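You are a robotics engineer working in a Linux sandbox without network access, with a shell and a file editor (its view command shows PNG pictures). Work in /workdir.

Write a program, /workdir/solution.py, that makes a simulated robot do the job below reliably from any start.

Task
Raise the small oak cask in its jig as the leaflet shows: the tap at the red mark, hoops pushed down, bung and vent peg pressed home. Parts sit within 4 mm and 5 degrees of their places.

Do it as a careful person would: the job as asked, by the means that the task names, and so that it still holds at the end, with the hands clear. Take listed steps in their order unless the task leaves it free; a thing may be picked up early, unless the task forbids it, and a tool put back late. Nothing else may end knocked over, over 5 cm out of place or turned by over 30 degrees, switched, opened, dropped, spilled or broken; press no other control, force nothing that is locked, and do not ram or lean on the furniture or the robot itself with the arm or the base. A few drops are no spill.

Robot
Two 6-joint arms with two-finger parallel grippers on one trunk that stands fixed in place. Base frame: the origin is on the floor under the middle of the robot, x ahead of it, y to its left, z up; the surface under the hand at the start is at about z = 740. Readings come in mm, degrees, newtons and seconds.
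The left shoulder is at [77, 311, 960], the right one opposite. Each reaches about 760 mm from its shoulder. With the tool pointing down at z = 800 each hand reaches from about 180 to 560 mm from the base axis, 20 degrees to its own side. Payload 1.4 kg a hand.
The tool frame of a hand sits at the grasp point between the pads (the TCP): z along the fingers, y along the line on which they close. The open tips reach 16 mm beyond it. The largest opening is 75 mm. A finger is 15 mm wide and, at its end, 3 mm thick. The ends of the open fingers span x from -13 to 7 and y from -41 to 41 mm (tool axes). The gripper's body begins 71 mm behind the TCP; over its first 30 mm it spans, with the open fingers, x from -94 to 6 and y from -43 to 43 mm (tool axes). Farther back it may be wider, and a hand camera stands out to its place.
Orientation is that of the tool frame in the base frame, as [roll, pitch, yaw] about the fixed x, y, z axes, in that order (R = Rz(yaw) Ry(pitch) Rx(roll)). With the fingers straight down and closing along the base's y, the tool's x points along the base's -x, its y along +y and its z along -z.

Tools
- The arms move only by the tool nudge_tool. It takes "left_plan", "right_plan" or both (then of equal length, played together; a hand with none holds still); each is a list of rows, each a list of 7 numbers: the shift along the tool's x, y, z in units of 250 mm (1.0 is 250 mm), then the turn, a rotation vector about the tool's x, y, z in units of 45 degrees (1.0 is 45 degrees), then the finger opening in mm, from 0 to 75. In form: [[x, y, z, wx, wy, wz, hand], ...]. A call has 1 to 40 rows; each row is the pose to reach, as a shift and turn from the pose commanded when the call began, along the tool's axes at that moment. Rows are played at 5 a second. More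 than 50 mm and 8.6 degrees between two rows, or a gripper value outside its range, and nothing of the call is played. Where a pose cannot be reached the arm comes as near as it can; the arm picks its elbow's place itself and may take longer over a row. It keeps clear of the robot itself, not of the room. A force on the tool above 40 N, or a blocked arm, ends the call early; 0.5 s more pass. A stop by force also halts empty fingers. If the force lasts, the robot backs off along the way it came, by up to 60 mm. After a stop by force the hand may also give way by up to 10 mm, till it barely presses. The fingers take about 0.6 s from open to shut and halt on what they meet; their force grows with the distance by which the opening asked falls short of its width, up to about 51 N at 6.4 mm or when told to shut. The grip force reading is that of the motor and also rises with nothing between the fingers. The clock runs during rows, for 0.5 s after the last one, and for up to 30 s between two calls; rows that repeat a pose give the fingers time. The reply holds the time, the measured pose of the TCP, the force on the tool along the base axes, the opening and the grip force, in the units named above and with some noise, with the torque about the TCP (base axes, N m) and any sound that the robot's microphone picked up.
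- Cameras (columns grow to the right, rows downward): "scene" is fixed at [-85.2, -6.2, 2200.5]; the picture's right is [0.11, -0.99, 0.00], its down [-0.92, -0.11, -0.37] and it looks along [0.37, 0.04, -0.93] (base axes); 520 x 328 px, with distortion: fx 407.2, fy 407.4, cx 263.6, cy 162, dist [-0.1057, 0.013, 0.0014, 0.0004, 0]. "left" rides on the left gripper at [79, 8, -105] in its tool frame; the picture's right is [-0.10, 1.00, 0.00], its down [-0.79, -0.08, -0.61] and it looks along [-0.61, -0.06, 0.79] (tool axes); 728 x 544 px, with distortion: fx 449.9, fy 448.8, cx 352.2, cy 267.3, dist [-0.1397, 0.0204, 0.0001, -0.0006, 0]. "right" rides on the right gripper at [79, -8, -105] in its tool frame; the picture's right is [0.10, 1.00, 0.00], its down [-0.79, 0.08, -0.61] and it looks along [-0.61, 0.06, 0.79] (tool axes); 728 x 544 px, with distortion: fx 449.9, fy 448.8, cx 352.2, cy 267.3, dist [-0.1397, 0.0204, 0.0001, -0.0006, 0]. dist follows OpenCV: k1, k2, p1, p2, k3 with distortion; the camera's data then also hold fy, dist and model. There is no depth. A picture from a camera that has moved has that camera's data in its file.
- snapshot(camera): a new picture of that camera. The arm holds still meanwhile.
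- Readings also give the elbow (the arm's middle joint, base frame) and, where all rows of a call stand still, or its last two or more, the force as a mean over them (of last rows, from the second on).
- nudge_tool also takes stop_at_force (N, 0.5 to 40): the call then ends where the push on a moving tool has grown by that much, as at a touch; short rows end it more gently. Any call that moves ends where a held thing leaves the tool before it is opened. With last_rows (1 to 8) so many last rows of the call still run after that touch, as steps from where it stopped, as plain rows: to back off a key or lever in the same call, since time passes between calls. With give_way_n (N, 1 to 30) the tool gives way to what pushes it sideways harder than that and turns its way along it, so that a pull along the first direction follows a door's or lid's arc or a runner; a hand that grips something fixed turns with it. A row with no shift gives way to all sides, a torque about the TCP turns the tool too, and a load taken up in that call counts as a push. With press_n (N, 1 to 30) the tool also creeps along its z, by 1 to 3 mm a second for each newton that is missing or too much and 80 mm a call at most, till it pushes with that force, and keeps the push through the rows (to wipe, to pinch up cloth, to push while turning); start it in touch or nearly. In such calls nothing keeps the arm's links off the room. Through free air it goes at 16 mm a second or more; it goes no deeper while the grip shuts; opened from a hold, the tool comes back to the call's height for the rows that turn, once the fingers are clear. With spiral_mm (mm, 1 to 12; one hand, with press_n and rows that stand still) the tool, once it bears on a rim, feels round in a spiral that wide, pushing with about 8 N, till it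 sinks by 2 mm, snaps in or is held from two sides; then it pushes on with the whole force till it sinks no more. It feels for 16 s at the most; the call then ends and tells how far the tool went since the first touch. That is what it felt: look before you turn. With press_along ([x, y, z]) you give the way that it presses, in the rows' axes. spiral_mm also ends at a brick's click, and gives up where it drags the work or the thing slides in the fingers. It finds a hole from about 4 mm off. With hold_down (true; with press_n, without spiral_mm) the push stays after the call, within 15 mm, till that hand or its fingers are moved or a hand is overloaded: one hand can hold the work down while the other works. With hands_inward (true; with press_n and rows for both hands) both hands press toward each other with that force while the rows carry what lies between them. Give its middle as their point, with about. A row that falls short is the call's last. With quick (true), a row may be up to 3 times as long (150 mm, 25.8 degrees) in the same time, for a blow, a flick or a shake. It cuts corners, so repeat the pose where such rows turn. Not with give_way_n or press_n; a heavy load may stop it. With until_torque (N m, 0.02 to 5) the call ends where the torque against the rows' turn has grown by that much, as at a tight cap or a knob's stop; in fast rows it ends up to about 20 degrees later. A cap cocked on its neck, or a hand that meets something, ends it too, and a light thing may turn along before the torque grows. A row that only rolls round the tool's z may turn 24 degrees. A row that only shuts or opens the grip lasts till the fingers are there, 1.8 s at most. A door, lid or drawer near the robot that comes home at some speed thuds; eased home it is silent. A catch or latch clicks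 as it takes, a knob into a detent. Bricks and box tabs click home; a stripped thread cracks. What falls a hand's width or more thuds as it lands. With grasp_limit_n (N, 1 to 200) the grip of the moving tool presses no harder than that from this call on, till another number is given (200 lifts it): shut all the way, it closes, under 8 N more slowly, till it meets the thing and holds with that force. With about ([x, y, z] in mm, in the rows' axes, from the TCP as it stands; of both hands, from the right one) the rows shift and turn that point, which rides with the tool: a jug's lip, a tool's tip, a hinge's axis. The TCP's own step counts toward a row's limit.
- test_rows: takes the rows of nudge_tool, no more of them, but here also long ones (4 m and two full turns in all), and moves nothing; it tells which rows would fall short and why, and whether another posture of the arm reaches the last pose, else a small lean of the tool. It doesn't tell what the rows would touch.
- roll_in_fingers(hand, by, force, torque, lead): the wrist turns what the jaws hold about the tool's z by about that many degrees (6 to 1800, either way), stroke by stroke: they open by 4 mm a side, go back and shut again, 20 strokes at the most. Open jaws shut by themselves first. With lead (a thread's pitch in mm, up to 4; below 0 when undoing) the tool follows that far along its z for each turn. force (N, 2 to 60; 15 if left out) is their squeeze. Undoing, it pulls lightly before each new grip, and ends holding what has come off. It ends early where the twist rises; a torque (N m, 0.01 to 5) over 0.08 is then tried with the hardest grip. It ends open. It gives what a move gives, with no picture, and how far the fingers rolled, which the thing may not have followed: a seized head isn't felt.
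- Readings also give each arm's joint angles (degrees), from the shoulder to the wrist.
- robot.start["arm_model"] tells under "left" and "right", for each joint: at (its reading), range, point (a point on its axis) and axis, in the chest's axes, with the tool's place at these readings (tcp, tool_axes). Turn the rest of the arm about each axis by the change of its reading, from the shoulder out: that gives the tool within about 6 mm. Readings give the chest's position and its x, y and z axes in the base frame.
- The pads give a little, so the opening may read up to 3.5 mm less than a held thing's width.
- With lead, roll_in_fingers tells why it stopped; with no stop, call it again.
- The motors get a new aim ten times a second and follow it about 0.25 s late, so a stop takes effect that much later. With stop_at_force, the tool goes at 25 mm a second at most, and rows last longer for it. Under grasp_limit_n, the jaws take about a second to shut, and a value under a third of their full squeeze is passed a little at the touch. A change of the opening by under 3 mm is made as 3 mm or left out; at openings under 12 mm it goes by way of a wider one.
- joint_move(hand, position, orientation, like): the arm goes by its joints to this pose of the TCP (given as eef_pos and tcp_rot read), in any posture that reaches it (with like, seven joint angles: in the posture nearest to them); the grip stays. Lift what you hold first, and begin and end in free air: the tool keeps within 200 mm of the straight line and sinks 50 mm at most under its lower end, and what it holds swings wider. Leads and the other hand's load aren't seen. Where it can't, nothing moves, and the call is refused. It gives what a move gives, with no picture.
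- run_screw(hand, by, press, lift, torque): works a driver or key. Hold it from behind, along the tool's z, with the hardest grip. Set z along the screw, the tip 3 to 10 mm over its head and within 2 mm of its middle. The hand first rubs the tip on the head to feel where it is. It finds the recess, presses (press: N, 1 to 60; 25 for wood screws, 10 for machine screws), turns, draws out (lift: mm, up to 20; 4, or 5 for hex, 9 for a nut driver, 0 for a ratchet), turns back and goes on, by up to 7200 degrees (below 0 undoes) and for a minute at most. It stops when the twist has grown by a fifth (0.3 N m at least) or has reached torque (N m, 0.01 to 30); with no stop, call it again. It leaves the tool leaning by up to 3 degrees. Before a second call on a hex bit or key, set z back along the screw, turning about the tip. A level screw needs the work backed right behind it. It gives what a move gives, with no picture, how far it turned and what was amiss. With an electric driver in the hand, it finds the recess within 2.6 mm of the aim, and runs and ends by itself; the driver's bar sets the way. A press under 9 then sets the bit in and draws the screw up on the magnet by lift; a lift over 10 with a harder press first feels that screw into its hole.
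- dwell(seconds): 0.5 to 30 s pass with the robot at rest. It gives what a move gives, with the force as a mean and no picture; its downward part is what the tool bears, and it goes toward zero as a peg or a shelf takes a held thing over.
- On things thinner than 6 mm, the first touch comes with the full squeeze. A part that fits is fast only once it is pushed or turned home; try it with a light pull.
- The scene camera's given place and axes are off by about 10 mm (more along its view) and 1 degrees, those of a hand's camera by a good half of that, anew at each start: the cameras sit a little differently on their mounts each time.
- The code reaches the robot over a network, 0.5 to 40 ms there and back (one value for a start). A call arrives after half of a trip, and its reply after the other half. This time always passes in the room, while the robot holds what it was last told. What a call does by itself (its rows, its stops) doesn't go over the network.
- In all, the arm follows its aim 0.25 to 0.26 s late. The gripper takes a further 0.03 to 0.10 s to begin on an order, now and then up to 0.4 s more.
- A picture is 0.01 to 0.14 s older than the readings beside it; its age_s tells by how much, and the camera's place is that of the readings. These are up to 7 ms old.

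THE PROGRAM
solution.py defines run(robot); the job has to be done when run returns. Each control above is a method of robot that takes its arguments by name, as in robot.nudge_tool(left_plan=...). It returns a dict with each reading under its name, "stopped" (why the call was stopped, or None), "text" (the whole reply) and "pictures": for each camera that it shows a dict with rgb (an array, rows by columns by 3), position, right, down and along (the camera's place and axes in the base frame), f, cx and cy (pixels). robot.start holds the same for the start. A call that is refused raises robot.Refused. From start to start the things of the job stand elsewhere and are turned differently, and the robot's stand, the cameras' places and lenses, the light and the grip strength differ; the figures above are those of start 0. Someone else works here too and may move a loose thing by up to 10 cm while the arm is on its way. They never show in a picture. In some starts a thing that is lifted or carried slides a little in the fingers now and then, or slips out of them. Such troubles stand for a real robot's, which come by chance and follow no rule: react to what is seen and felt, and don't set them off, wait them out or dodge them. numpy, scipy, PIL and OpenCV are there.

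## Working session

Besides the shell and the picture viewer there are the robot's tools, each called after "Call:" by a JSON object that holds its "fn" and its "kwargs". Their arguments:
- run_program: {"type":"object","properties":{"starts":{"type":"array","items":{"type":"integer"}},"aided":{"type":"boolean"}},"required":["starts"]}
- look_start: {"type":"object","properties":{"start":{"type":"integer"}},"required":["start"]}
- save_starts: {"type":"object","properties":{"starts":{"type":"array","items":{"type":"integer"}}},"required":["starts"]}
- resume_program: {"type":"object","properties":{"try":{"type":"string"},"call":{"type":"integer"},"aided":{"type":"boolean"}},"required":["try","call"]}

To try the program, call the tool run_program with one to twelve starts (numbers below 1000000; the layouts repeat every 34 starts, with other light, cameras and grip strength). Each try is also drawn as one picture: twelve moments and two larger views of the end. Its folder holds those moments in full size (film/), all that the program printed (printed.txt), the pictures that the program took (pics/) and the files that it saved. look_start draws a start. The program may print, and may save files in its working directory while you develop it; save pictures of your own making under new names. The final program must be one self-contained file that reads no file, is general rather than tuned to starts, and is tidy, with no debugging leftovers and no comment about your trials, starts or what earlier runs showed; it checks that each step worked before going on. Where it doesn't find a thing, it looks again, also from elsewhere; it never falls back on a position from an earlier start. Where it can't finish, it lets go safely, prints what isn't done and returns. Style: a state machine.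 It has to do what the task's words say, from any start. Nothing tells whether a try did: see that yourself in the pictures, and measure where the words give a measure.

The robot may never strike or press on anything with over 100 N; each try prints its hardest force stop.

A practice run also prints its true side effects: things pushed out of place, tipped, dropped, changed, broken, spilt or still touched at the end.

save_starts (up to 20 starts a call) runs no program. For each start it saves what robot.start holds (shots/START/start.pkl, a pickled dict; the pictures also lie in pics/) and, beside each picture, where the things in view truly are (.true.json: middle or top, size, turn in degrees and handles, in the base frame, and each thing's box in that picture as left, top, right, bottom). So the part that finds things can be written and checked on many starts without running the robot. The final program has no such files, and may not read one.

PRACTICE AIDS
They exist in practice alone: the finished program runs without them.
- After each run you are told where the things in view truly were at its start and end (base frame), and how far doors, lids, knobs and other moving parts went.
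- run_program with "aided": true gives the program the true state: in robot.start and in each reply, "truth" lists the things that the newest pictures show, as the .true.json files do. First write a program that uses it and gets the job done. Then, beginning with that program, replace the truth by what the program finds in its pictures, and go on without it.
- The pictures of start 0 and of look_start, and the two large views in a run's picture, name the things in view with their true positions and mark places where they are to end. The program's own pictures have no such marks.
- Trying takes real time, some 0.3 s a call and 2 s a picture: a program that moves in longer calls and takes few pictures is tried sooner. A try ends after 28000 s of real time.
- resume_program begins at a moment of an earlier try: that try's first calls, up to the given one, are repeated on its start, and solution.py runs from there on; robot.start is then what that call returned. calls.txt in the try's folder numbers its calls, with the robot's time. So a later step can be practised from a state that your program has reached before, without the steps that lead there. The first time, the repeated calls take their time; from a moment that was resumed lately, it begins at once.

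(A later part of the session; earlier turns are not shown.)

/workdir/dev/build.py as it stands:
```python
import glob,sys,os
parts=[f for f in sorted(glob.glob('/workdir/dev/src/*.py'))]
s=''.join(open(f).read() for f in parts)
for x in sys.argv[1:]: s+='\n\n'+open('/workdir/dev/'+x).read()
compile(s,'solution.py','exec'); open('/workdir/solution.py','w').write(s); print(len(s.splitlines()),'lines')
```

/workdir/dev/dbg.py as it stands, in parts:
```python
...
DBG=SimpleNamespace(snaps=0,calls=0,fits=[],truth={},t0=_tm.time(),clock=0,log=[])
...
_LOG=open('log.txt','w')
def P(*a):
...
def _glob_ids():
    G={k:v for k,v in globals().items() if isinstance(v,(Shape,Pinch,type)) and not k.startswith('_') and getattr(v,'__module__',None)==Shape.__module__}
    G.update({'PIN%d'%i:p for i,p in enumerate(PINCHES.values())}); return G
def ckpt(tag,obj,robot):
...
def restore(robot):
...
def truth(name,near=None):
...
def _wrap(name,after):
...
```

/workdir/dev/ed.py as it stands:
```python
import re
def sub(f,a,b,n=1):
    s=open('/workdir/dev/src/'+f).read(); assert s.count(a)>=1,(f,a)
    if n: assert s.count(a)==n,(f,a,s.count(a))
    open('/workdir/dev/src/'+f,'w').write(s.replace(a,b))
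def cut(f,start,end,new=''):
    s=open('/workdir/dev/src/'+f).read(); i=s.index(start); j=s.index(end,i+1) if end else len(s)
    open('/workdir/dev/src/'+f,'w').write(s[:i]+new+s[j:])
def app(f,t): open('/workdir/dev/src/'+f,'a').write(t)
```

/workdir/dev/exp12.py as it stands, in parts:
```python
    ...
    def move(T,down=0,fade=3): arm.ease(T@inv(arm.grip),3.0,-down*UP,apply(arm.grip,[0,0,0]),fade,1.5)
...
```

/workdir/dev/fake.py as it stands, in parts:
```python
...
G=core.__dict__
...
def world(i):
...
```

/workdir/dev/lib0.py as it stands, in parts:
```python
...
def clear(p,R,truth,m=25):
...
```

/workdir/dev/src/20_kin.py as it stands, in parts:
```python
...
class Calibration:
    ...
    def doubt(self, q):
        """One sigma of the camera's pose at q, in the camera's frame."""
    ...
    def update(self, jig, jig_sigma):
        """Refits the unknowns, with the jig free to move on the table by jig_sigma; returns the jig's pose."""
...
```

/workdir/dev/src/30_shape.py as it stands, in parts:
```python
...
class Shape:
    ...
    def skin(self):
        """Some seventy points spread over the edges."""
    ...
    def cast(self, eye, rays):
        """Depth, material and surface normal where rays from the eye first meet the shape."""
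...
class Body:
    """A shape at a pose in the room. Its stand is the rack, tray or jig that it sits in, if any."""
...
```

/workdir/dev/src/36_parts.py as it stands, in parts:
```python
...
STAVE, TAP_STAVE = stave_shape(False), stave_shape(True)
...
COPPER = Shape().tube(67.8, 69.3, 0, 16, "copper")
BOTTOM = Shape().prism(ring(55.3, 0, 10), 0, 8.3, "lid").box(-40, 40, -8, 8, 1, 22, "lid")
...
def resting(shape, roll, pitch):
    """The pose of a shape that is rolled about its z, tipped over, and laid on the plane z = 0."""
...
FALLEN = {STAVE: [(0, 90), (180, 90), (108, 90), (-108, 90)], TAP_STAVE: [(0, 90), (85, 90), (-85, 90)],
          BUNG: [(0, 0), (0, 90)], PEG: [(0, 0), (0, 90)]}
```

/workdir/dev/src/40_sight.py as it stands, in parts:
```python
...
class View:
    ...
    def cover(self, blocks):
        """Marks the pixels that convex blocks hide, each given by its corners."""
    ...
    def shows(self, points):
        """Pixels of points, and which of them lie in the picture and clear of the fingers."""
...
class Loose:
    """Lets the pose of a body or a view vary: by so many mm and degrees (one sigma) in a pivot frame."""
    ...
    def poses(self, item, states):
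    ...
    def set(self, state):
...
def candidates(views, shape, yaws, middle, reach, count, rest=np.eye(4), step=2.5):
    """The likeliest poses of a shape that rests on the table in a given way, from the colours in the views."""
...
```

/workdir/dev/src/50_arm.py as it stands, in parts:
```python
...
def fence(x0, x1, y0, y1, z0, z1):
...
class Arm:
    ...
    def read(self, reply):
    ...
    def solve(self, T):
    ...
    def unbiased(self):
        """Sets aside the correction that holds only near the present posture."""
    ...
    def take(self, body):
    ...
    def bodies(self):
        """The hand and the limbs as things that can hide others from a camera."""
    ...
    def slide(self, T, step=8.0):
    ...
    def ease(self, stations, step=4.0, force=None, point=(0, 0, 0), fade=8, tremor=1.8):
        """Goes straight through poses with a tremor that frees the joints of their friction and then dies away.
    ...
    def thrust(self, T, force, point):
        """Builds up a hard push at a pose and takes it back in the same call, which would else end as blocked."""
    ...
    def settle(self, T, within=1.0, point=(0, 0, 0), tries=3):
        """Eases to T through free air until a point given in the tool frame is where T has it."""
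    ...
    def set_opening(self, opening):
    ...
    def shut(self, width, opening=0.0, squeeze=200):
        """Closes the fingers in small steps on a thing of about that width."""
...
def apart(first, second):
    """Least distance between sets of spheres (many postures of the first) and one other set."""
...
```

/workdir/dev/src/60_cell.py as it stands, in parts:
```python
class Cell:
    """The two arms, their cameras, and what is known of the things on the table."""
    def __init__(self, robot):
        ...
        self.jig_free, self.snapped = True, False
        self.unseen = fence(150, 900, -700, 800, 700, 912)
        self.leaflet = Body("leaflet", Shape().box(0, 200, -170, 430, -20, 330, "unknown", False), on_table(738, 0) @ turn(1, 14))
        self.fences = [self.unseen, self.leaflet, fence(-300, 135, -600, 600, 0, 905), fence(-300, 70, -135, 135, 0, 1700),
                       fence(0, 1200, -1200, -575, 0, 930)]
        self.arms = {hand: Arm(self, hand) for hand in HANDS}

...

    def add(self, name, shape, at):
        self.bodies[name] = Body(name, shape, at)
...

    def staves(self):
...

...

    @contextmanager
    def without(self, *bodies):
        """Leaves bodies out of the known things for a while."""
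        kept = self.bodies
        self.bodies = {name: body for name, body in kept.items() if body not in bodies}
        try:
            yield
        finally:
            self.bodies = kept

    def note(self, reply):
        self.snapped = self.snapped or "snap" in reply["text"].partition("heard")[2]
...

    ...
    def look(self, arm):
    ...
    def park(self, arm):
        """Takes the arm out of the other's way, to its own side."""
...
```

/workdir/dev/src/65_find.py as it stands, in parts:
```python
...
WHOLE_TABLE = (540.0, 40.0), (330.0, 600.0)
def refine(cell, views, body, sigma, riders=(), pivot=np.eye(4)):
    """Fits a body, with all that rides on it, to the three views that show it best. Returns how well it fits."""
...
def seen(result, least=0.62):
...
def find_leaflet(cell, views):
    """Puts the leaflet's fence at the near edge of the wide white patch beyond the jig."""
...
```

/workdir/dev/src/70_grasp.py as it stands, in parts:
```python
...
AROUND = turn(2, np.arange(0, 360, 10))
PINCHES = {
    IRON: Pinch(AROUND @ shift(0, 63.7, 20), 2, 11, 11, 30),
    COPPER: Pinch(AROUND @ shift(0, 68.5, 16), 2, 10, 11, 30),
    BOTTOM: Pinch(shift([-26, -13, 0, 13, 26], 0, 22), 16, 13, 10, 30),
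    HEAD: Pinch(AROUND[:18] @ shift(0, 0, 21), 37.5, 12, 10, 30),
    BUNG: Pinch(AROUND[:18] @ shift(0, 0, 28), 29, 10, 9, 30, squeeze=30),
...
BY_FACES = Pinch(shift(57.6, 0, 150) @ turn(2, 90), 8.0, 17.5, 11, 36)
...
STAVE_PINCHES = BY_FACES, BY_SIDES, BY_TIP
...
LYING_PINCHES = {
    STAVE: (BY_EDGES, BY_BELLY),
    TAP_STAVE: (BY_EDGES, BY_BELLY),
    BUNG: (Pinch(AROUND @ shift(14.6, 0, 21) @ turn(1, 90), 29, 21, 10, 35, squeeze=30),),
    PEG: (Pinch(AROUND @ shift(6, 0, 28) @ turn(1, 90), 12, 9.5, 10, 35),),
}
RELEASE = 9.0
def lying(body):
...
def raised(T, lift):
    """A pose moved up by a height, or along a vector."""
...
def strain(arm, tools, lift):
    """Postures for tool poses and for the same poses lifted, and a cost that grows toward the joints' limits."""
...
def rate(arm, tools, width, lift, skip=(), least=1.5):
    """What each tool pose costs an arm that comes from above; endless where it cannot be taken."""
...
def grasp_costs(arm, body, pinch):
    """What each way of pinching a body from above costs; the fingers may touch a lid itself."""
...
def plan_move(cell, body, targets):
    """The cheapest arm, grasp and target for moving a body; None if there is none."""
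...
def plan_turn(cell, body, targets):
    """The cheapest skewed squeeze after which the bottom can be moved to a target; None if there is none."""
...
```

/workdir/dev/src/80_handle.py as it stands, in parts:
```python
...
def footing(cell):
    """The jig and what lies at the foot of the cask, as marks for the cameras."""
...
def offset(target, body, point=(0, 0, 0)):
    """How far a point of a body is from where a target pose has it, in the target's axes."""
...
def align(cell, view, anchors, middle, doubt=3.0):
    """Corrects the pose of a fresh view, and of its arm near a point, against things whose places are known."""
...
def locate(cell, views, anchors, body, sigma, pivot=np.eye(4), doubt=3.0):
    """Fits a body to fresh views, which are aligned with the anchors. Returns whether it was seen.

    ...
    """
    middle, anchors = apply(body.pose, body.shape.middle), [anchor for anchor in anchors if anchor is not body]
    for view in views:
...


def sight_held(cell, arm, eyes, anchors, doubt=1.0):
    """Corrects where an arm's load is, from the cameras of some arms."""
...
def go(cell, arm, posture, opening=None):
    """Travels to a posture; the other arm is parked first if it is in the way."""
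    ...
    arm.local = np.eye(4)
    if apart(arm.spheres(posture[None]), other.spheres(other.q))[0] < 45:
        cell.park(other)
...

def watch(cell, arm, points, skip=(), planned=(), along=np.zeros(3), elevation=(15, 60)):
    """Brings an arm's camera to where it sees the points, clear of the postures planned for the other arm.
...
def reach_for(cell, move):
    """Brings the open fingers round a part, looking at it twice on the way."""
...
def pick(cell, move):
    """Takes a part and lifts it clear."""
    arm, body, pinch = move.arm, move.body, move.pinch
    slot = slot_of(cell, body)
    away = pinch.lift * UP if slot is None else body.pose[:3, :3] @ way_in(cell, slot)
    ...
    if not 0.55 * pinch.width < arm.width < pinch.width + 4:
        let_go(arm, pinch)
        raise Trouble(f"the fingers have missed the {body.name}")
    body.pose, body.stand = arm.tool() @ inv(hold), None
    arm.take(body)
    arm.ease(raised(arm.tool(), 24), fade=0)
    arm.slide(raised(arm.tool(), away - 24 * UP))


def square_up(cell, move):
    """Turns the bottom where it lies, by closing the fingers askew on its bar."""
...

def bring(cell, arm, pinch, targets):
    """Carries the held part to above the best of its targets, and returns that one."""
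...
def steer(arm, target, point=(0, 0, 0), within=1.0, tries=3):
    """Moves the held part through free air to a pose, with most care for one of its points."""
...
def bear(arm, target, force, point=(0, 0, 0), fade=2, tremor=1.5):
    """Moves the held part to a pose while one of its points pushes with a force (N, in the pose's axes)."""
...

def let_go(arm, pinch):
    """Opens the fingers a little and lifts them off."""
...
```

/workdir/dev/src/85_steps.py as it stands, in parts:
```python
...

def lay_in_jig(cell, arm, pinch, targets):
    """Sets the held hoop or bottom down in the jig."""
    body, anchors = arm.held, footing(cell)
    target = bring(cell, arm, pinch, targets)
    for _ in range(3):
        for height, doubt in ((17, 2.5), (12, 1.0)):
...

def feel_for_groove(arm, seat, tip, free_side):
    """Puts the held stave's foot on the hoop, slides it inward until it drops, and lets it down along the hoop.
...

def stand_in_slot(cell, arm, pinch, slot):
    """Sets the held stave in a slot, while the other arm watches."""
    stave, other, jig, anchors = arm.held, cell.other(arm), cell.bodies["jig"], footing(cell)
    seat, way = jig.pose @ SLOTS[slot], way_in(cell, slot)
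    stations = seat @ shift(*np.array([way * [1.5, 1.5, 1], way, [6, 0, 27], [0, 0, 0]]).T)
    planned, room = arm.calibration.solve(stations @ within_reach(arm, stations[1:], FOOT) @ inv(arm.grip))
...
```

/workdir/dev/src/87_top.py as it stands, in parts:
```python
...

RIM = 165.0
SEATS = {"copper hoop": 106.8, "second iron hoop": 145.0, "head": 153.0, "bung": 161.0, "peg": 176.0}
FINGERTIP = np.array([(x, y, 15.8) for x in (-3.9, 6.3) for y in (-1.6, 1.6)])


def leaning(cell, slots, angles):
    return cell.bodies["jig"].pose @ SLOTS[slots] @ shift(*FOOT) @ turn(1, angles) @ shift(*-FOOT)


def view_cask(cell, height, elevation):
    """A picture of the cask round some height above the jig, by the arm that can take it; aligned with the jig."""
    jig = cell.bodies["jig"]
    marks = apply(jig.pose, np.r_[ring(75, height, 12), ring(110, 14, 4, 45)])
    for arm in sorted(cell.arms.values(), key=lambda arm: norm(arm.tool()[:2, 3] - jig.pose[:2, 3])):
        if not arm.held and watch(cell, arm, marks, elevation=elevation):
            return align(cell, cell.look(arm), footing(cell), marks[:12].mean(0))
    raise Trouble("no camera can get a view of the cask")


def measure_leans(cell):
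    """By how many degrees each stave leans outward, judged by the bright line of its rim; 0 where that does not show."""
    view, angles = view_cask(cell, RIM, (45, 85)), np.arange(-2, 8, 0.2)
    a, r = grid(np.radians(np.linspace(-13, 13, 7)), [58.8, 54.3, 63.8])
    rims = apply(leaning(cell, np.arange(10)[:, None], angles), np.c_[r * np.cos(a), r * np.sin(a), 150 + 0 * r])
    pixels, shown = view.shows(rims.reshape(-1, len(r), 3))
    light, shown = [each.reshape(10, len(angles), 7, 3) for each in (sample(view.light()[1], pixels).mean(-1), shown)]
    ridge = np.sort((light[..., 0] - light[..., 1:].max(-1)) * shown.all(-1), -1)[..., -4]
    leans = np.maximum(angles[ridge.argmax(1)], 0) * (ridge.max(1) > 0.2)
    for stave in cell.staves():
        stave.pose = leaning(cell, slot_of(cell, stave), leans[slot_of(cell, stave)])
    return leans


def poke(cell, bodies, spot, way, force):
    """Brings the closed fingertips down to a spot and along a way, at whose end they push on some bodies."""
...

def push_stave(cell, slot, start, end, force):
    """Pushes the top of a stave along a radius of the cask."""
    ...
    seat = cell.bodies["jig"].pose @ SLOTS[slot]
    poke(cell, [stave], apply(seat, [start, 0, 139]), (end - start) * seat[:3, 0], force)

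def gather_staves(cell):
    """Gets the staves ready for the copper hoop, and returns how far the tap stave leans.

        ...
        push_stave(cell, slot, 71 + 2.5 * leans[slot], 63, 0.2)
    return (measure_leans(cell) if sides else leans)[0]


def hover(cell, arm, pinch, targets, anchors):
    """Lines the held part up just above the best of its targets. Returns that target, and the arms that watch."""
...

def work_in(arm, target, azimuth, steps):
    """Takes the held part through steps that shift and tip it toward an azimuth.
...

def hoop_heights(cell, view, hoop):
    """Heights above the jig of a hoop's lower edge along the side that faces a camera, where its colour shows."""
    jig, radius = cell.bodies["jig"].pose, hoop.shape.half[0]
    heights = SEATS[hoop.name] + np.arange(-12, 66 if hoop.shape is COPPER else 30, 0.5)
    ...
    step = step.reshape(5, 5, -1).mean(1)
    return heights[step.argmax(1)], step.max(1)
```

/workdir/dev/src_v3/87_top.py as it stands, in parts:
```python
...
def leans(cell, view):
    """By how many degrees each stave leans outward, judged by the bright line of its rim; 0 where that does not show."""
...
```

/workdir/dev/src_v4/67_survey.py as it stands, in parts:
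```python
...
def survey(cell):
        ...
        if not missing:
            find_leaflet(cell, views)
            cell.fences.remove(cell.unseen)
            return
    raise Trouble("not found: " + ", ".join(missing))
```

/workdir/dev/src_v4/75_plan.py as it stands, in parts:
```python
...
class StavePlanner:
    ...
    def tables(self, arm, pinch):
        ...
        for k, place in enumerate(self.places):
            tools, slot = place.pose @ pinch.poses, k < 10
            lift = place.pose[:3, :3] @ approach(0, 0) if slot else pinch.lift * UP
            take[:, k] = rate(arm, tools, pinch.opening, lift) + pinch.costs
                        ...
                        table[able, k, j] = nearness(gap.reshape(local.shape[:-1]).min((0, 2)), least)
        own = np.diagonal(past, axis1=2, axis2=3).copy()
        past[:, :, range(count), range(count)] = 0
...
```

```bash
cd /workdir/dev; python - <<'E'
from ed import *
# ---------------- cell helpers
sub('60_cell.py','''    def add(self, name, shape, at):''','''    def nearest(self, spot):
        """The arm whose base is nearer to a spot."""
        return min(self.arms.values(), key=lambda arm: norm(arm.kinematics.base[:2] - spot[:2]))

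    def add(self, name, shape, at):''')
sub('60_cell.py','''        self.unseen = fence(150, 900, -700, 800, 700, 912)
''','')
sub('60_cell.py','''[self.unseen, self.leaflet, fence(-300, 135, -600, 600, 0, 905), fence(-300, 70, -135, 135, 0, 1700),
                       fence(0, 1200, -1200, -575, 0, 930)]''','''[self.leaflet, fence(-300, 135, -600, 600, 0, 905), fence(-300, 70, -135, 135, 0, 1700),
                       fence(0, 1200, -1200, -575, 0, 930)]''')
sub('60_cell.py','''    def note(self, reply):''','''    @contextmanager
    def wary(self):
        """Keeps the arms above anything that may stand on the table unknown."""
        self.fences.append(fence(150, 900, -700, 800, 700, 912))
        try:
            yield
        finally:
            self.fences.pop()

    def note(self, reply):''')
sub('67_survey.py','''            find_leaflet(cell, views)
            cell.fences.remove(cell.unseen)
            return
''','''            find_leaflet(cell, views)
            first, second = cell.bodies["first iron hoop"], cell.bodies["second iron hoop"]
            if norm(first.centre() - cell.bodies["jig"].centre()) > norm(second.centre() - cell.bodies["jig"].centre()):
                first.pose, second.pose = second.pose, first.pose
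            return
''')
app('30_shape.py','''
    def centre(self):
        return apply(self.pose, self.shape.middle)
''')
sub('80_handle.py','apply(body.pose, body.shape.middle), [anchor','body.centre(), [anchor')
sub('80_handle.py','''    if apart(arm.spheres(posture[None]), other.spheres(other.q))[0] < 45:''','''    if not other.held and apart(arm.spheres(posture[None]), other.spheres(other.q))[0] < 45:''')
sub('80_handle.py','''    body.pose, body.stand = arm.tool() @ inv(hold), None
    arm.take(body)
''','''    body.pose, body.stand = arm.tool() @ inv(hold), None
    arm.take(body)
    if giver.held is body:
        giver.take(None)
        giver.set_opening(65)
        giver.slide(giver.tool() @ shift(0, 0, -35))
''')
sub('80_handle.py','''    """Takes a part and lifts it clear."""
    arm, body, pinch = move.arm, move.body, move.pinch
''','''    """Takes a part, from where it sits or from the other hand, and lifts it clear."""
    arm, giver, body, pinch = move.arm, cell.other(move.arm), move.body, move.pinch
''')
cut('80_handle.py','def square_up','def bring')
sub('80_handle.py','''def let_go(''','''def stir(arm, target, radius, down):
    """Rubs the held part round a pose under a light push, so that it finds its hole."""
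    spiral = ring(radius, 0, 12)[np.arange(13) % 12] * np.interp(range(13), [0, 2, 8, 12], [0.3, 1, 1, 0])[:, None]
    arm.ease(target @ shift(*spiral.T) @ inv(arm.grip), 4.0, -down * UP, arm.grip[:3, 3], 2, 1.5)


def let_go(''')
app('80_handle.py','''

FINGERTIP = np.array([(x, y, 15.8) for x in (-3.9, 6.3) for y in (-1.6, 1.6)])


def poke(cell, body, spot, ways, force):
    """Brings the closed fingertips down to a spot, and from there along some ways while they push on a body."""
    toward, lean, roll = grid(np.arange(0, 360, 30), np.arange(5, 66, 10), np.arange(0, 360, 30))
    turns = turn(2, toward) @ turn(1, lean) @ turn(2, roll) @ DOWN
    tips = FINGERTIP[(apply(turns, FINGERTIP) @ (unit(force) - 0.3 * UP)).argmax(1)]
    tools = shift(*spot) @ turns @ shift(*-tips.T)
    costs = [rate(arm, tools, 0, 30) + rate(arm, raised(tools, ways[-1]), 0, 0, [body], 0.5) for arm in cell.arms.values()]
    costs = np.array(costs) + (lean / 35) ** 2 - 2 * turns[:, :3, 2] @ unit(force)
    if np.isinf(costs).all():
        raise Trouble(f"the fingertips cannot get at the {body.name}")
    which, best = np.unravel_index(costs.argmin(), costs.shape)
    arm, tool = cell.arms[HANDS[which]], tools[best]
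    go(cell, arm, arm.calibration.solve(raised(tool, 30))[0], 0)
    align(cell, cell.look(arm), cell.group(body.stand) or [body], spot, 2.0)
    arm.settle(tool, 2.0, tips[best], 2)
    for way in ways:
        arm.ease(raised(tool, way), 3.0, force, tips[best], 3, 1.6)
    relieved = raised(tool, ways[-1] - unit(force) * (ways[-1] @ unit(force)))
    arm.ease(relieved, 5.0, fade=0)
    arm.slide(raised(relieved, 30))
''')
cut('87_top.py','def poke','def push_stave')
sub('87_top.py','''    poke(cell, [stave], apply(seat, [start, 0, 139]), (end - start) * seat[:3, 0], force)''','''    way = (end - start) * seat[:3, 0]
    poke(cell, stave, apply(seat, [start, 0, 139]), [way], force * unit(way))''')
cut('87_top.py','RIM = 165.0','def leaning','')
sub('87_top.py','''    """Gets the staves ready for the copper hoop, and returns how far the tap stave leans.''','''    """Gets the staves ready for the copper hoop.''')
sub('87_top.py','''    return (measure_leans(cell) if sides else leans)[0]
''','''    if sides:
        measure_leans(cell)
''')
sub('87_top.py','''    return leans


def push_stave''','''    return leans


def push_stave''')
cut('87_top.py','def hover','def work_in','''def crown(cell):
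    """What stands at the top of the cask, as marks for the cameras."""
    marks = [body for body in cell.group(cell.bodies["jig"]) if body.pose[2, 3] > TABLE + 100]
    return marks if cell.bodies["head"] in marks else marks + cell.staves()


def hover(cell, arm, pinch, anchors):
    """Lines the held part up just above where it enters the cask. Returns that pose, and the arms that watch."""
    body, other = arm.held, cell.other(arm)
    target = bring(cell, arm, pinch, entries(cell, body))
    marks = apply(target, np.r_[ring(body.shape.half[0] + 2, 1, 8), ring(body.shape.half[0] + 2, 12, 8)])
    planned = [arm.q, arm.calibration.solve(raised(target, -10) @ inv(arm.grip))[0]]
    eyes = [other] * watch(cell, other, marks, [body], planned, arm.tool()[:3, 1], (25, 65)) + [arm]
    sight_held(cell, arm, eyes, anchors, 2.0)
    steer(arm, raised(target, 13), within=2.0, tries=2)
    if not sight_held(cell, arm, eyes, anchors, 0.8):
        raise Trouble(f"the {body.name} is not seen in the fingers")
    return target, eyes


''')
sub('87_top.py','''def hoop_heights(cell, view, hoop):
    """Heights above the jig of a hoop's lower edge along the side that faces a camera, where its colour shows."""
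''','''def lift_off(cell, arm, target, eyes, anchors):
    """Takes the held part back up after it has failed to go in, and looks at it anew."""
    work_in(arm, target, 0, [(0, max(offset(target, arm.held)[2], -8), 0), (0, 13, 0)])
    sight_held(cell, arm, eyes, anchors)


def hoop_heights(cell, view, hoop):
    """Heights above the jig of a hoop's lower edge along the side that faces a camera, where its colour shows."""
''')
sub('87_top.py','''    return heights[step.argmax(1)], step.max(1)
''','''    return heights[step.argmax(1)][step.max(1) > 0.3]


def check_hoop(cell, hoop):
    """Makes sure by sight that a hoop is down on its seat."""
    hoop.pose = cell.bodies["jig"].pose @ shift(0, 0, SEATS[hoop.name])
    for elevation in ((15, 40), (45, 60)):
        heights = hoop_heights(cell, view_cask(cell, SEATS[hoop.name] + 8, elevation), hoop)
        if len(heights) > 1 and abs(np.median(heights) - SEATS[hoop.name]) < 3.5:
            return
    raise Trouble(f"the {hoop.name} is not seen on its seat")


def check_seated(cell, body, eyes, anchors):
    """Makes sure by sight that the head, the bung or the peg is home."""
    seat = body.pose = cell.bodies["jig"].pose @ shift(0, 0, SEATS[body.name])
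    if not locate(cell, [cell.look(eye) for eye in eyes], anchors, body, [1, 1, 2, 1, 1, 0.01]) or not is_home(cell, body):
        raise Trouble(f"the {body.name} is not seen on its seat")
    body.pose = seat


def fit_copper_hoop(cell, move):
    """Hooks the hoop over the leaning tap stave, draws it across the others and works it down."""
    arm, hoop, jig, anchors = move.arm, move.body, cell.bodies["jig"], footing(cell)
    target, eyes = hover(cell, arm, move.pinch, anchors)
    tap, lean = heading(jig.pose[:, 0]) + 180, next(tilt(stave.pose) for stave in cell.staves() if stave.shape is TAP_STAVE)
    for out in max(2.55 * lean, 6) + np.array([-1, 2, 5]):
        hooking = [(out, 13, 8), (out, 1, 8), (-3.5, 0, 8, 0, 0), (-3.5, -6, 2.5, 0, 0.2), (-3.5, -15, 0, 0, 0.3)]
        if work_in(arm, target, tap, hooking) < -6.5:
            work_in(arm, target, tap, [(-3, -21, -2, 0, 0.3), (-2, -27, -6, 0, 0.5)])
            sight_held(cell, arm, eyes[:1], anchors)
            if apply(inv(target) @ hoop.pose, ring(68, 0, 24))[:, 2].min() < -25:
                break
        lift_off(cell, arm, target, eyes, anchors)
    else:
        raise Trouble("the copper hoop has not gone over the staves")
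    let_go(arm, move.pinch)
    for stave in cell.staves():
        stave.pose = jig.pose @ SLOTS[slot_of(cell, stave)]
    check_hoop(cell, hoop)


def fit_top_hoop(cell, move):
    """Hooks the hoop over the rim across from the fingers, and pushes it down."""
    arm, anchors = move.arm, crown(cell)
    target, eyes = hover(cell, arm, move.pinch, anchors)
    across = heading(target[:3, 3] - arm.tool()[:3, 3])
    steps = [(5, 13, 5), (5, 1.5, 5), (0, -0.5, 5, -0.6, 0.1), (0, -4, 1.5, -0.5, 0.7), (0, -8, 0, 0, 0.7)]
    for aside in (0, 60, -60):
        if work_in(arm, target, across + aside, steps) < -4.5:
            break
        lift_off(cell, arm, target, eyes, anchors)
    else:
        raise Trouble("the top hoop has not gone over the rim")
    let_go(arm, move.pinch)
    check_hoop(cell, move.body)


def set_head(cell, move):
    """Dips one edge of the head inside the rim, slides it up to the staves and presses it down level."""
    arm, anchors = move.arm, crown(cell)
    target, eyes = hover(cell, arm, move.pinch, anchors)
    near = heading(arm.kinematics.base - target[:3, 3])
    steps = [(-5, 10, 5), (-5, 0, 5, 0, 0.2), (0, -2, 5, 0.7, 0.2), (0, -4, 1.5, 0.6, 0.8), (0, -12, 0, 0, 1.5)]
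    for aside in (0, 120, -120):
        if work_in(arm, target, near + aside, steps) < -4.5:
            break
        lift_off(cell, arm, target, eyes, anchors)
    else:
        raise Trouble("the head has not gone inside the rim")
    work_in(arm, target, 0, [(0, -12, 0, 0, 3), (0, -12, 0, 0, 0.5)])
    let_go(arm, move.pinch)
    check_seated(cell, move.body, eyes, anchors)


def press_plug(cell, move):
    """Feels the bung or the peg into its hole and presses it until it snaps home.

    One that was picked up lying is only stood in its hole, to be taken anew from above. Returns whether it is home.
    """
    arm, plug, anchors = move.arm, move.body, crown(cell)
    target, eyes = hover(cell, arm, move.pinch, anchors)
    for _ in range(4):
        steer(arm, raised(target, 5))
        sight_held(cell, arm, eyes, anchors, 0.5)
        steer(arm, raised(target, 4))
        bear(arm, raised(target, -2), -0.8 * UP)
        for radius in (2.5, 5):
            if offset(target, plug)[2] > -2.5:
                stir(arm, raised(target, -2), radius, 0.8)
        bear(arm, raised(target, -3), -4 * UP)
        if offset(target, plug)[2] < -4:
            break
        lift_off(cell, arm, target, eyes, anchors)
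    else:
        raise Trouble(f"the {plug.name} has not found its hole")
    if move.pinch is not PINCHES[plug.shape]:
        let_go(arm, move.pinch)
        return False
    arm.shut(move.pinch.width)
    cell.snapped = False
    for force in (14, 22, 32):
        if not cell.snapped:
            arm.thrust(raised(target, -11) @ inv(arm.grip), -force * UP, arm.grip[:3, 3])
    bear(arm, raised(target, -13), -0.5 * UP, fade=4)
    let_go(arm, move.pinch)
    check_seated(cell, plug, eyes, anchors)
    return True
''')
sub('85_steps.py','''def lay_in_jig(cell, arm, pinch, targets):
    """Sets the held hoop or bottom down in the jig."""
    body, anchors = arm.held, footing(cell)
    target = bring(cell, arm, pinch, targets)
''','''RIM = 165.0
SEATS = {"first iron hoop": 15.0, "bottom": 29.0, "copper hoop": 106.8, "second iron hoop": 145.0,
         "head": 153.0, "bung": 161.0, "peg": 176.0}
ENTRIES = {**SEATS, "copper hoop": RIM, "second iron hoop": RIM, "head": RIM, "bung": 174.0, "peg": 189.0}


def entries(cell, body):
    """The poses in which a part other than a stave may meet the jig or the cask."""
    return cell.bodies["jig"].pose @ shift(0, 0, ENTRIES[body.name]) @ (turn(2, [90, -90]) if body.shape is BOTTOM else AROUND)


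def is_home(cell, body):
    """Whether a part is where it belongs in the end."""
    if body.name not in SEATS:
        foot = norm(apply(cell.bodies["jig"].pose @ SLOTS, [FOOT])[:, 0] - apply(body.pose, FOOT))
        return foot.min() < 3.5 and tilt(body.pose) < 7
    errors = untwist(inv(raised(entries(cell, body), SEATS[body.name] - ENTRIES[body.name])) @ body.pose)
    error = errors[np.abs(errors[:, 5]).argmin()]
    return norm(error[:3]) < 3.5 and (norm(error[3:]) < 4.5 or body.shape is not BOTTOM and tilt(body.pose) < 6)


def lay_in_jig(cell, move):
    """Sets the held hoop or bottom down in the jig."""
    arm, body, anchors = move.arm, move.body, footing(cell)
    if body.shape is BOTTOM:
        sight_held(cell, arm, [arm], [], 2.5)
    target = bring(cell, arm, move.pinch, entries(cell, body))
''')
cut('85_steps.py','''    let_go(arm, pinch)
    body.pose, body.stand = target''','def feel_for_groove','''    let_go(arm, move.pinch)
    body.pose = target
    if not locate(cell, [cell.look(arm)], anchors, body, [1, 1, 0.3, 0.3, 0.3, 1.5 * (body.shape is BOTTOM)]) or not is_home(cell, body):
        raise Trouble(f"the {body.name} is not seen to lie as it should")
    body.pose = target @ twist(untwist(inv(target) @ body.pose) * [1, 1, 0, 0, 0, 1] * (body.shape is BOTTOM))


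''')
sub('85_steps.py','''def stand_in_slot(cell, arm, pinch, slot):
    """Sets the held stave in a slot, while the other arm watches."""
    stave, other, jig, anchors = arm.held, cell.other(arm), cell.bodies["jig"], footing(cell)
    seat, way = jig.pose @ SLOTS[slot], way_in(cell, slot)
''','''def stand_in_slot(cell, move):
    """Sets the held stave in its slot, while the other arm watches."""
    arm, other, stave, jig, anchors = move.arm, cell.other(move.arm), move.body, cell.bodies["jig"], footing(cell)
    seat, way = jig.pose @ SLOTS[move.slot], way_in(cell, move.slot)
''')
sub('85_steps.py','''    let_go(arm, pinch)
    stave.pose, stave.stand = seat, jig
''','''    let_go(arm, move.pinch)
    stave.pose = seat
''')
# ---------------- planner
sub('75_plan.py','''            tools, slot = place.pose @ pinch.poses, k < 10
''','''            if lying(place):
                giver = arm.cell.other(arm)
                fetching = min(20 + norm(place.centre() - giver.kinematics.base) / 20,
                               *(grasp_costs(giver, place, each).min() for each in LYING_PINCHES[place.shape]))
                take[:, k] = np.where((pinch is BY_FACES) & (pinch.costs < 1.7), fetching + 3 * pinch.costs, np.inf)
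                past[0, :, k, 10:] = [4 * (norm(other.centre() - place.centre()) < 200) for other in self.places[10:]]
                continue
            tools, slot = place.pose @ pinch.poses, k < 10
''')
sub('75_plan.py','''        own = np.diagonal(''','''            past[1, :, k, 10:][:, [norm(other.centre() - place.centre()) < 25 for other in self.places[10:]]] = np.inf
        own = np.diagonal(''')
E
cat > src/82_fetch.py <<'E'


# ---------------------------------------------------------------- parts that are hard to get at

def clearance(cell, body, poses):
    """How far a body would keep from all other things at each of some poses."""
    return cell.gaps(apply(poses, body.shape.skin()), 0.0, [body], floor=0)


def square_up(cell, move):
    """Turns the bottom where it lies, by closing the fingers askew on its bar."""
    arm, body = move.arm, move.body
    reach_for(cell, move)
    arm.shut(16, 17.0)
    turned = arm.tool() @ inv(move.hold)
    body.pose = on_table(*turned[:2, 3], heading(turned[:, 0]), body.pose[2, 3] - TABLE)
    arm.set_opening(40)
    arm.slide(raised(arm.tool(), 30))
    if not locate(cell, [cell.look(arm)], [], body, [6, 6, 1, 0.3, 0.3, 6]):
        raise Trouble("the bottom has not turned as meant")


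def drag(cell, body, arm):
    """Draws a part over the table toward an arm and into open space, with fingertips pressed on it."""
    ways = np.stack(grid(np.arange(-150, 151, 10), np.arange(-150, 151, 10), [0]), -1)
    gaps = np.array([clearance(cell, body, shift(*(share * ways).T) @ body.pose) for share in np.linspace(0, 1, 7)])
    far = norm((body.centre() + ways - arm.kinematics.base)[:, :2])
    cost = np.maximum(np.abs(far - 420), 80) + 0.1 * norm(ways) - np.minimum(gaps[-1], 50) / 2
    way = ways[np.argmin(cost + 1e3 * (gaps.min(0) < np.minimum(gaps[0] - 1, 7)) + 500 * (norm(ways) < 30))]
    above = body.centre() + 0.5 * body.shape.half[:2].min() * unit(way) + 200 * UP
    depth = min(cast([body], above + aside, -UP[None])[0][0] for aside in ring(4, 0, 4))
    poke(cell, body, above - (depth - 6) * UP, [0 * way, way], -5 * UP)
    body.pose = raised(body.pose, way)


def meeting(cell, move, hold):
    """A posture in which the other arm, with a given hold, offers the stave upright to the move's arm; or None."""
    arm, giver = move.arm, cell.other(move.arm)
    places = on_table(*grid(range(300, 551, 50), range(-150, 151, 50), range(0, 360, 20), range(190, 400, 50))) @ shift(*-FOOT)
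    (giving, first), (taking, second) = strain(giver, places @ hold, 0), strain(arm, places @ move.grasp, move.pinch.lift)
    cost = first + second
    for k in np.argsort(cost)[:min(40, np.isfinite(cost).sum())]:
        with giver.unbiased(), arm.unbiased():
            spheres = giver.spheres(giving[:1, k], 65), arm.spheres(taking[0, k], move.pinch.opening)
        if apart(*spheres)[0] > 35 and all(cell.gaps(*each, [move.body]) > 25 for each in spheres):
            return giving[0, k]
    return None


def plan_offer(cell, move):
    """The cheapest grasp by which the other arm can pick up a lying stave and offer it; None if there is none."""
    giver = cell.other(move.arm)
    ways = [(cost, pinch, k) for pinch in LYING_PINCHES[move.body.shape]
            for k, cost in enumerate(grasp_costs(giver, move.body, pinch)) if np.isfinite(cost)]
    for _, pinch, k in sorted(ways, key=lambda way: way[0])[:60]:
        if meeting(cell, move, pinch.holds[k]) is not None:
            return SimpleNamespace(arm=giver, body=move.body, pinch=pinch, grasp=pinch.poses[k], hold=pinch.holds[k])
    return None


def offer(cell, move):
    """Has the other arm, which holds the stave, present it to the move's arm."""
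    giver = cell.other(move.arm)
    sight_held(cell, giver, [giver], [], 2.5)
    posture = meeting(cell, move, inv(giver.grip))
    if posture is None:
        raise Trouble(f"the {move.body.name} cannot be handed over as it is held")
    go(cell, giver, posture)


def set_aside(cell, arm):
    """Puts the held part down on a free spot of the table."""
    body = arm.held
    pinch = SimpleNamespace(width=arm.width, depth=18, lift=40)
    level = pose(body.pose[:3, :3], -body.pose[:3, :3] @ body.shape.middle)
    spots = on_table(*grid(range(280, 641, 40), range(-400, 521, 40), range(0, 360, 45)))
    spots = spots @ raised(level, -apply(level, body.shape.corners)[:, 2].min())
    gaps = clearance(cell, body, spots)
    spot = bring(cell, arm, pinch, spots[gaps > 0.8 * gaps.max()])
    arm.ease(spot @ inv(arm.grip), force=-UP, point=apply(arm.grip, body.shape.middle))
    let_go(arm, pinch)
E
cat > src/89_search.py <<'E'


# ---------------------------------------------------------------- finding a lost part

SEATED, FLAT, PROPPED = [1.5, 1.5, 1.5, 1, 1, 2], [5, 5, 1, 1, 1, 6], [5, 5, 6, 7, 7, 6]


def follow_stand(cell, views, stand):
    """Checks that a rack or the tray is where it was, or finds where it has been moved with all that sits in it."""
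    riders = [body for body in cell.group(stand) if body is not stand]
    group = Loose(stand, np.zeros(6), riders=riders)
    moved = candidates(views, stand.shape, heading(stand.pose[:, 0]) + np.arange(-60, 61, 4), stand.pose[:2, 3], (130, 130), 4)
    trials = [(0, stand.pose)]
    for group.frame in [stand.pose] + [at for at, _ in moved]:
        group.set(np.zeros(6))
        result = refine(cell, views, stand, [4, 4, 0.3, 0.08, 0.08, 3], riders)
        trials.append((seen(result) * (result.share + np.mean(result.riders)), stand.pose))
    group.frame = max(trials, key=lambda trial: trial[0])[1]
    group.set(np.zeros(6))


def fallen(views, body, middle, reach, count):
    """Guesses at where a part lies, on the table or propped on something low, each with its doubt."""
    guesses = []
    for roll, pitch in FALLEN.get(body.shape, [(0, 0)]):
        rest = resting(body.shape, roll, pitch)
        yaws, turns = (range(0, 180, 6), [0, 180]) if pitch else ([0], range(0, 180, 36) if body.shape is BOTTOM else [0])
        for at, _ in candidates(views, body.shape, yaws, middle[:2], reach, count, rest):
            for each in at @ inv(rest) @ turn(2, turns) @ rest:
                guesses += [(each, FLAT), (raised(each, 7), PROPPED)]
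    return guesses


def recognise(cell, views, body, guesses):
    """Gives a part the pose that fits best, starting from some guesses. Returns whether it is seen at all."""
    trials = [(0, body.pose)]
    with cell.without(body):
        for at, sigma in guesses:
            trial = Body(body.name, body.shape, at)
            result = refine(cell, views, trial, sigma, pivot=inv(at) @ shift(*trial.centre()))
            sunk = TABLE - apply(trial.pose, body.shape.corners)[:, 2].min()
            twin = any(norm(other.centre() - trial.centre()) < 8 for other in cell.bodies.values() if other.shape.half[2] < 20 and other.stand is None)
            if seen(result) and sunk < 5 and not twin:
                trials.append((result.overall - 0.03 * (sigma is PROPPED), trial.pose))
    merit, body.pose = max(trials, key=lambda trial: trial[0])
    return merit > 0.55


def look_over(cell, body, spots):
    """Pictures of some spots from above, with the known things masked that look like the part."""
    views = []
    for arm in cell.arms.values():
        views += filter(None, (look_down(cell, arm, spot) for spot in spots if cell.nearest(spot) is arm))
        cell.park(arm)
    alike = [other for other in cell.bodies.values() if other is not body and other.shape in (STAVE, TAP_STAVE, body.shape)]
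    for view in views:
        view.cover(apply(other.pose, other.shape.corners) for other in alike)
    return views


def search(cell, body, stand, origin):
    """Finds a part again: where it was last, back at its origin, moved along with its stand, or fallen."""
    last, middle, views = body.pose, body.centre(), []
    body.pose, body.stand = origin, stand
    for arm in sorted(cell.arms.values(), key=lambda arm: -arm.tool()[2, 3]):
        cell.park(arm)
    rounds = [(middle + ring(80, 0, 3), (middle, (200, 200))), (middle + ring(220, 0, 6, 30), (middle, (380, 380))),
              ([np.array(spot) for sweep in SWEEPS for spots in sweep.values() for spot in spots], WHOLE_TABLE)]
    for spots, region in rounds:
        with cell.wary():
            views += look_over(cell, body, spots)
        if stand not in (None, cell.bodies["jig"]):
            follow_stand(cell, views, stand)
        seat = body.pose
        guesses = [(seat, SEATED), (seat, PROPPED), (last, SEATED), (last, PROPPED)] + fallen(views, body, *region, 2)
        if recognise(cell, views, body, guesses):
            break
    else:
        raise Trouble(f"the {body.name} cannot be found")
    if norm(body.centre() - apply(seat, body.shape.middle)) < 6 and tilt(inv(seat) @ body.pose) < 6:
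        return
    body.stand, arm, near = None, cell.nearest(body.centre()), []
    for along in 3 * ring(1, 0, 4, heading(body.centre() - arm.kinematics.base) + 45)[:2]:
        if watch(cell, arm, apply(body.pose, body.shape.skin()[:16]), [body], along=along, elevation=(35, 65)):
            near.append(cell.look(arm))
    recognise(cell, views + near, body, [(body.pose, SEATED)] + fallen(views + near, body, body.centre(), (30, 30), 1))
E
cat > src/90_job.py <<'E'


# ---------------------------------------------------------------- the job

PLACERS = {"first iron hoop": lay_in_jig, "bottom": lay_in_jig, "copper hoop": fit_copper_hoop,
           "second iron hoop": fit_top_hoop, "head": set_head, "bung": press_plug, "peg": press_plug}
PATIENCE = 7


class Job:
    """The state machine. Each state is a method that does one step and returns the next state.

    survey -> choose -> [arrange | hand_over] -> fetch -> place -> choose ... -> finish
    A trouble leads to recover, and from there back to place, to search, or in the end to give_up.
    """

    def __init__(self, robot):
        self.cell = Cell(robot)
        self.surveyed, self.move, self.origin = False, None, None
        self.fewest, self.setbacks, self.trouble = np.inf, 0, None

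    def run(self, state):
        while state:
            try:
                state = state()
            except Exception as trouble:
                self.trouble, self.setbacks = trouble, self.setbacks + 1
                print(f"{state.__name__}: {trouble}")
                state = self.recover if self.setbacks < PATIENCE else self.give_up

    def remaining(self):
        """The parts that are not in place yet, in the leaflet's order."""
        parts = [self.cell.bodies[name] for name in SEATS]
        return [part for part in parts[:2] + self.cell.staves() + parts[2:] if part.stand is not self.cell.bodies["jig"]]

    def survey(self):
        with self.cell.wary():
            survey(self.cell)
        self.surveyed = True
        return self.choose

    def choose(self):
        cell, parts, self.move = self.cell, self.remaining(), None
        if len(parts) < self.fewest:
            self.fewest, self.setbacks = len(parts), 0
        if not parts:
            return self.finish
        if parts[0].shape is COPPER:
            gather_staves(cell)
        if parts[0].name in SEATS:
            self.move = plan_move(cell, parts[0], entries(cell, parts[0])) or SimpleNamespace(body=parts[0], arm=None)
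        else:
            self.move = StavePlanner(cell).first_move()
        body = self.move.body
        self.origin = body.stand, body.pose
        return self.arrange if self.move.arm is None else self.hand_over if lying(body) and body.name not in SEATS else self.fetch

    def arrange(self):
        """Turns or drags a part that cannot be taken as it lies."""
        cell, body = self.cell, self.move.body
        self.setbacks += 1
        turning = body.shape is BOTTOM and plan_turn(cell, body, entries(cell, body))
        if self.setbacks > PATIENCE:
            raise Trouble(f"the {body.name} cannot be brought within reach")
        if turning:
            square_up(cell, turning)
            return self.choose
        drag(cell, body, cell.other(self.move.arm) if self.move.arm else cell.nearest(body.centre()))
        return self.search

    def hand_over(self):
        """Has the other arm pick up a lying stave and hold it out upright."""
        if not self.cell.other(self.move.arm).held:
            lifting = plan_offer(self.cell, self.move)
            if lifting is None:
                return self.arrange
            pick(self.cell, lifting)
        offer(self.cell, self.move)
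        return self.fetch

    def fetch(self):
        pick(self.cell, self.move)
        return self.place

    def place(self):
        body = self.move.body
        if PLACERS.get(body.name, stand_in_slot)(self.cell, self.move) is not False:
            body.stand = self.cell.bodies["jig"]
        return self.choose

    def recover(self):
        """Lifts the hands clear and decides where to go on."""
        if not self.surveyed:
            return self.survey
        holder = next((arm for arm in self.cell.arms.values() if arm.held), None)
        for arm in self.cell.arms.values():
            back_off(arm)
        if holder is None:
            return self.search if self.move else self.choose
        if self.setbacks % 3 == 0:
            set_aside(self.cell, holder)
            return self.search
        return self.place if holder is self.move.arm else self.hand_over

    def search(self):
        body = self.move.body
        search(self.cell, body, *self.origin)
        if is_home(self.cell, body):
            body.stand = self.cell.bodies["jig"]
        return self.choose

    def finish(self):
        """Takes both hands clear of the work."""
        for arm in sorted(self.cell.arms.values(), key=lambda arm: -arm.tool()[2, 3]):
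            with suppress(Exception):
                self.cell.park(arm)

    def give_up(self):
        for arm in self.cell.arms.values():
            with suppress(Exception):
                if arm.held:
                    set_aside(self.cell, arm)
        undone = ", ".join(part.name for part in self.remaining()) if self.surveyed else "all parts"
        print(f"Giving up: {self.trouble}. Not in place: {undone}.")
        return self.finish


def run(robot):
    job = Job(robot)
    job.run(job.survey)
E
python - <<'E'
from ed import *
sub('80_handle.py','''

FINGERTIP =''','''

def back_off(arm):
    """Frees a hand that may be in touch with something: empty fingers open a little, and the hand rises."""
    if not arm.held and arm.opening < arm.width + 3 and arm.opening < 70:
        arm.set_opening(arm.width + RELEASE)
    if arm.gaps(arm.q[None], skip=[arm.cell.other(arm)])[0] < 10:
        with suppress(Trouble):
            arm.slide(raised(arm.tool(), 25))


FINGERTIP =''')
E
sed -i 's/cell.fences.remove(cell.unseen)/pass/' world.py; python build.py
```

```text
2564 lines
```

```bash
cd /workdir/dev; python - <<'E'
from ed import *
sub('80_handle.py','if not arm.held and arm.opening < arm.width + 3 and arm.opening < 70:','if not arm.held and arm.opening < 1:')
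cut('89_search.py','def follow_stand','def fallen','''def follow_stand(cell, views, stand):
    """Checks that a rack or the tray is where it was, or finds where it has been moved with all that sits in it."""
    seats = {body: inv(stand.pose) @ body.pose for body in cell.group(stand)}

    def put(at):
        for body, seat in seats.items():
            body.pose = at @ seat

    moved = candidates(views, stand.shape, heading(stand.pose[:, 0]) + np.arange(-60, 61, 4), stand.pose[:2, 3], (130, 130), 4)
    trials = [(0, stand.pose)]
    for at in [stand.pose] + [at for at, _ in moved]:
        put(at)
        result = refine(cell, views, stand, [4, 4, 0.3, 0.08, 0.08, 3], [body for body in seats if body is not stand])
        trials.append((seen(result) * (result.share + np.mean(result.riders)), stand.pose))
    put(max(trials, key=lambda trial: trial[0])[1])


''')
cut('89_search.py','def recognise','def look_over','''def recognise(cell, views, body, guesses):
    """Gives a part the pose that fits best, starting from some guesses. Returns whether it is seen at all."""
    best, least = None, 0.55
    with cell.without(body):
        for at, sigma in guesses:
            trial = Body(body.name, body.shape, at)
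            result = refine(cell, views, trial, sigma, pivot=inv(at) @ shift(*trial.centre()))
            merit = result.overall - 0.03 * (sigma is PROPPED)
            sunk = apply(trial.pose, body.shape.corners)[:, 2].min() < TABLE - 5
            known = any(norm(other.centre() - trial.centre()) < 6 for other in cell.bodies.values())
            if seen(result) and merit > least and not sunk and not known:
                best, least = trial.pose, merit
    body.pose = body.pose if best is None else best
    return best is not None


''')
sub('90_job.py','''        if self.setbacks > PATIENCE:
''','''        if self.setbacks > PATIENCE or body.centre()[2] > TABLE + 50:
''')
E
cat > job.py <<'E'
DBG.n=('',)
def tr(*n):
    return ' '.join('%s%s/%s'%(t['name'].split()[0],tuple(int(x) for x in t['centre']),t['tilt']) for t in DBG.truth if any(k in t['name'] for k in n))
def tilts():
    d={int(round(((t['yaw']+90)%360)/36))%10:t['tilt'] for t in DBG.truth if 'stave' in t['name'] and norm(np.subtract(t['centre'][:2],DBG.cell.bodies['jig'].pose[:2,3]))<90}
    return ''.join(str(min(9,int(d[k]))) if k in d else '-' for k in range(10))
def tnear(b):
    t=truth(b.name.split()[-1] if b.name in SEATS else 'stave',b.centre()); return t and (t['name'],(np.array(t['centre'])-b.centre()).round(),t['yaw'],t['tilt'])
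_wrap('measure_leans',lambda r,*a:P('  leans',r,tilts()))
_wrap('push_stave',lambda r,cell,*a:P('  pushed',*a))
_wrap('hoop_heights',lambda r,cell,v,h:P('  heights',r,tnear(h)))
_wrap('recognise',lambda r,cell,v,b,g:P('  recognise',r,len(v),len(g),b.centre(),'tilt',tilt(b.pose),'z',b.pose[:3,2],'x',b.pose[:3,0],tnear(b)))
_wrap('follow_stand',lambda r,cell,v,b:P('  stand',b.name,b.pose[:2,3],heading(b.pose[:,0])))
_wrap('drag',lambda r,cell,b,a:P('  dragged to',b.centre(),tnear(b)))
_wrap('work_in',lambda r,arm,*a:P('  work_in',r))
HOOK={}
class Job2(Job):
    def run(s,state):
        while state:
            n=state.__name__; m=s.move
            if n=='choose':
                s.cell.note(s.cell.robot.dwell(seconds=0.5)); ckpt('choose',s,s.cell.robot)
                if m: P('DONE',m.body.name,m.body.stand and m.body.stand.name,tnear(m.body),tilts())
                if 'choose' in HOOK and HOOK['choose'](s): return
            elif n=='fetch': P('STATE fetch',m.body.name,m.arm.hand,'pinch',STAVE_PINCHES.index(m.pinch) if m.pinch in STAVE_PINCHES else '','lean %d'%np.degrees(np.arccos(-m.grasp[2,2])).round(),'from',slot_of(s.cell,m.body),'slot',getattr(m,'slot',''))
            elif n!='place': P('STATE',n)
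            try:
                if n in HOOK and n!='choose': HOOK[n](s)
                state=state()
            except Exception as t:
                s.trouble,s.setbacks=t,s.setbacks+1
                P('TROUBLE',n,s.setbacks,repr(t))
                if not isinstance(t,Trouble): _tb.print_exc(file=_LOG); _LOG.flush()
                state=s.recover if s.setbacks<PATIENCE else s.give_up
        P('END',[p.name for p in s.remaining()] if s.surveyed else 'unsurveyed'); print('END left',len(s.remaining()) if s.surveyed else 'all','clock',DBG.clock)
@guarded
def run(robot):
    job=restore(robot)
    if isinstance(job,Cell):
        cell,job=job,Job2(robot); job.cell=cell; cell.snapped=False; job.surveyed=True; cell.fences=[f for f in cell.fences if f is not getattr(cell,'unseen',0)]
        for b in cell.bodies.values(): b.__dict__.setdefault('stand',None)
    job=job or Job2(robot); DBG.cell=job.cell
    job.run(job.choose if job.surveyed else job.survey)
E
python - <<'E'
s=open('/workdir/dev/dbg.py').read()
s=s.replace("G.update({'PIN%d'%i:p for i,p in enumerate(PINCHES.values())}); return G","G.update({'PIN%d'%i:p for i,p in enumerate(PINCHES.values())}); G.update({'LIE%d'%i:p[0] for i,p in enumerate(LYING_PINCHES.values()) if i>1}); return G")
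open('/workdir/dev/dbg.py','w').write(s)
E
cat > t23.py <<'E'
from fake import *
G['align']=lambda *a,**k:None
for i in map(int,sys.argv[1:]):
    cell=world(i); B=cell.bodies; jig=B['jig']; jig.pose=on_table(490 if jig.pose[0,3]<525 else 540 if jig.pose[0,3]<570 else 590,90); J=jig.pose; B['first iron hoop'].pose=J@shift(0,0,15); B['first iron hoop'].stand=jig; out=[]
    b=B['bottom']; TG=entries(cell,b); t=time.time()
    for k in range(5):
      try:
        m=plan_move(cell,b,TG)
        if m: out.append('pick %d (%.1f)'%(np.degrees(np.arccos(-m.grasp[2,2])).round(),m.cost)); break
        m=plan_turn(cell,b,TG)
        if not m: drag(cell,b,cell.nearest(b.centre())); out.append('drag %s'%b.pose[:2,3].round()); continue
        out.append('turn lean %d skew %d (%.1f)'%(np.degrees(np.arccos(-m.grasp[2,2])).round(),untwist(m.grasp@inv(m.hold))[5].round(),m.cost)); square_up(cell,m)
      except Trouble as e: out.append(str(e)); break
    print(i,J[0,3],out,round(time.time()-t,1),flush=True)
E
python t23.py 4 6 8 18 20 21 27 2 15 23 17
```

```text
4 540.0 ['drag [681. 241.]', 'turn lean 45 skew 40 (10.7)', 'pick 40 (3.3)'] 0.8
6 540.0 ['drag [687. 199.]', 'turn lean 50 skew 40 (11.3)', 'pick 45 (3.3)'] 0.8
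8 590.0 ['drag [742. 174.]', 'drag [722. 324.]', 'the fingertips cannot get at the bottom'] 1.5
18 540.0 ['drag [691. 213.]', 'turn lean 45 skew 50 (11.0)', 'pick 40 (3.0)'] 0.7
20 540.0 ['drag [691. 216.]', 'turn lean 45 skew 60 (11.6)', 'pick 40 (2.9)'] 0.8
21 540.0 ['drag [694. 229.]', 'turn lean 45 skew 60 (11.8)', 'pick 40 (3.0)'] 0.8
27 540.0 ['drag [694. 196.]', 'turn lean 45 skew 60 (11.5)', 'pick 40 (2.9)'] 0.8
2 540.0 ['turn lean 50 skew 50 (13.5)', 'pick 50 (4.0)'] 0.1
15 540.0 ['turn lean 50 skew 30 (11.4)', 'pick 45 (3.7)'] 0.1
23 540.0 ['turn lean 45 skew 30 (12.2)', 'pick 45 (3.7)'] 0.1
17 540.0 ['turn lean 50 skew 50 (12.4)', 'pick 45 (3.3)'] 0.1
```

```bash
cd /workdir/dev; python build.py dbg.py job.py
```

```text
2716 lines
```

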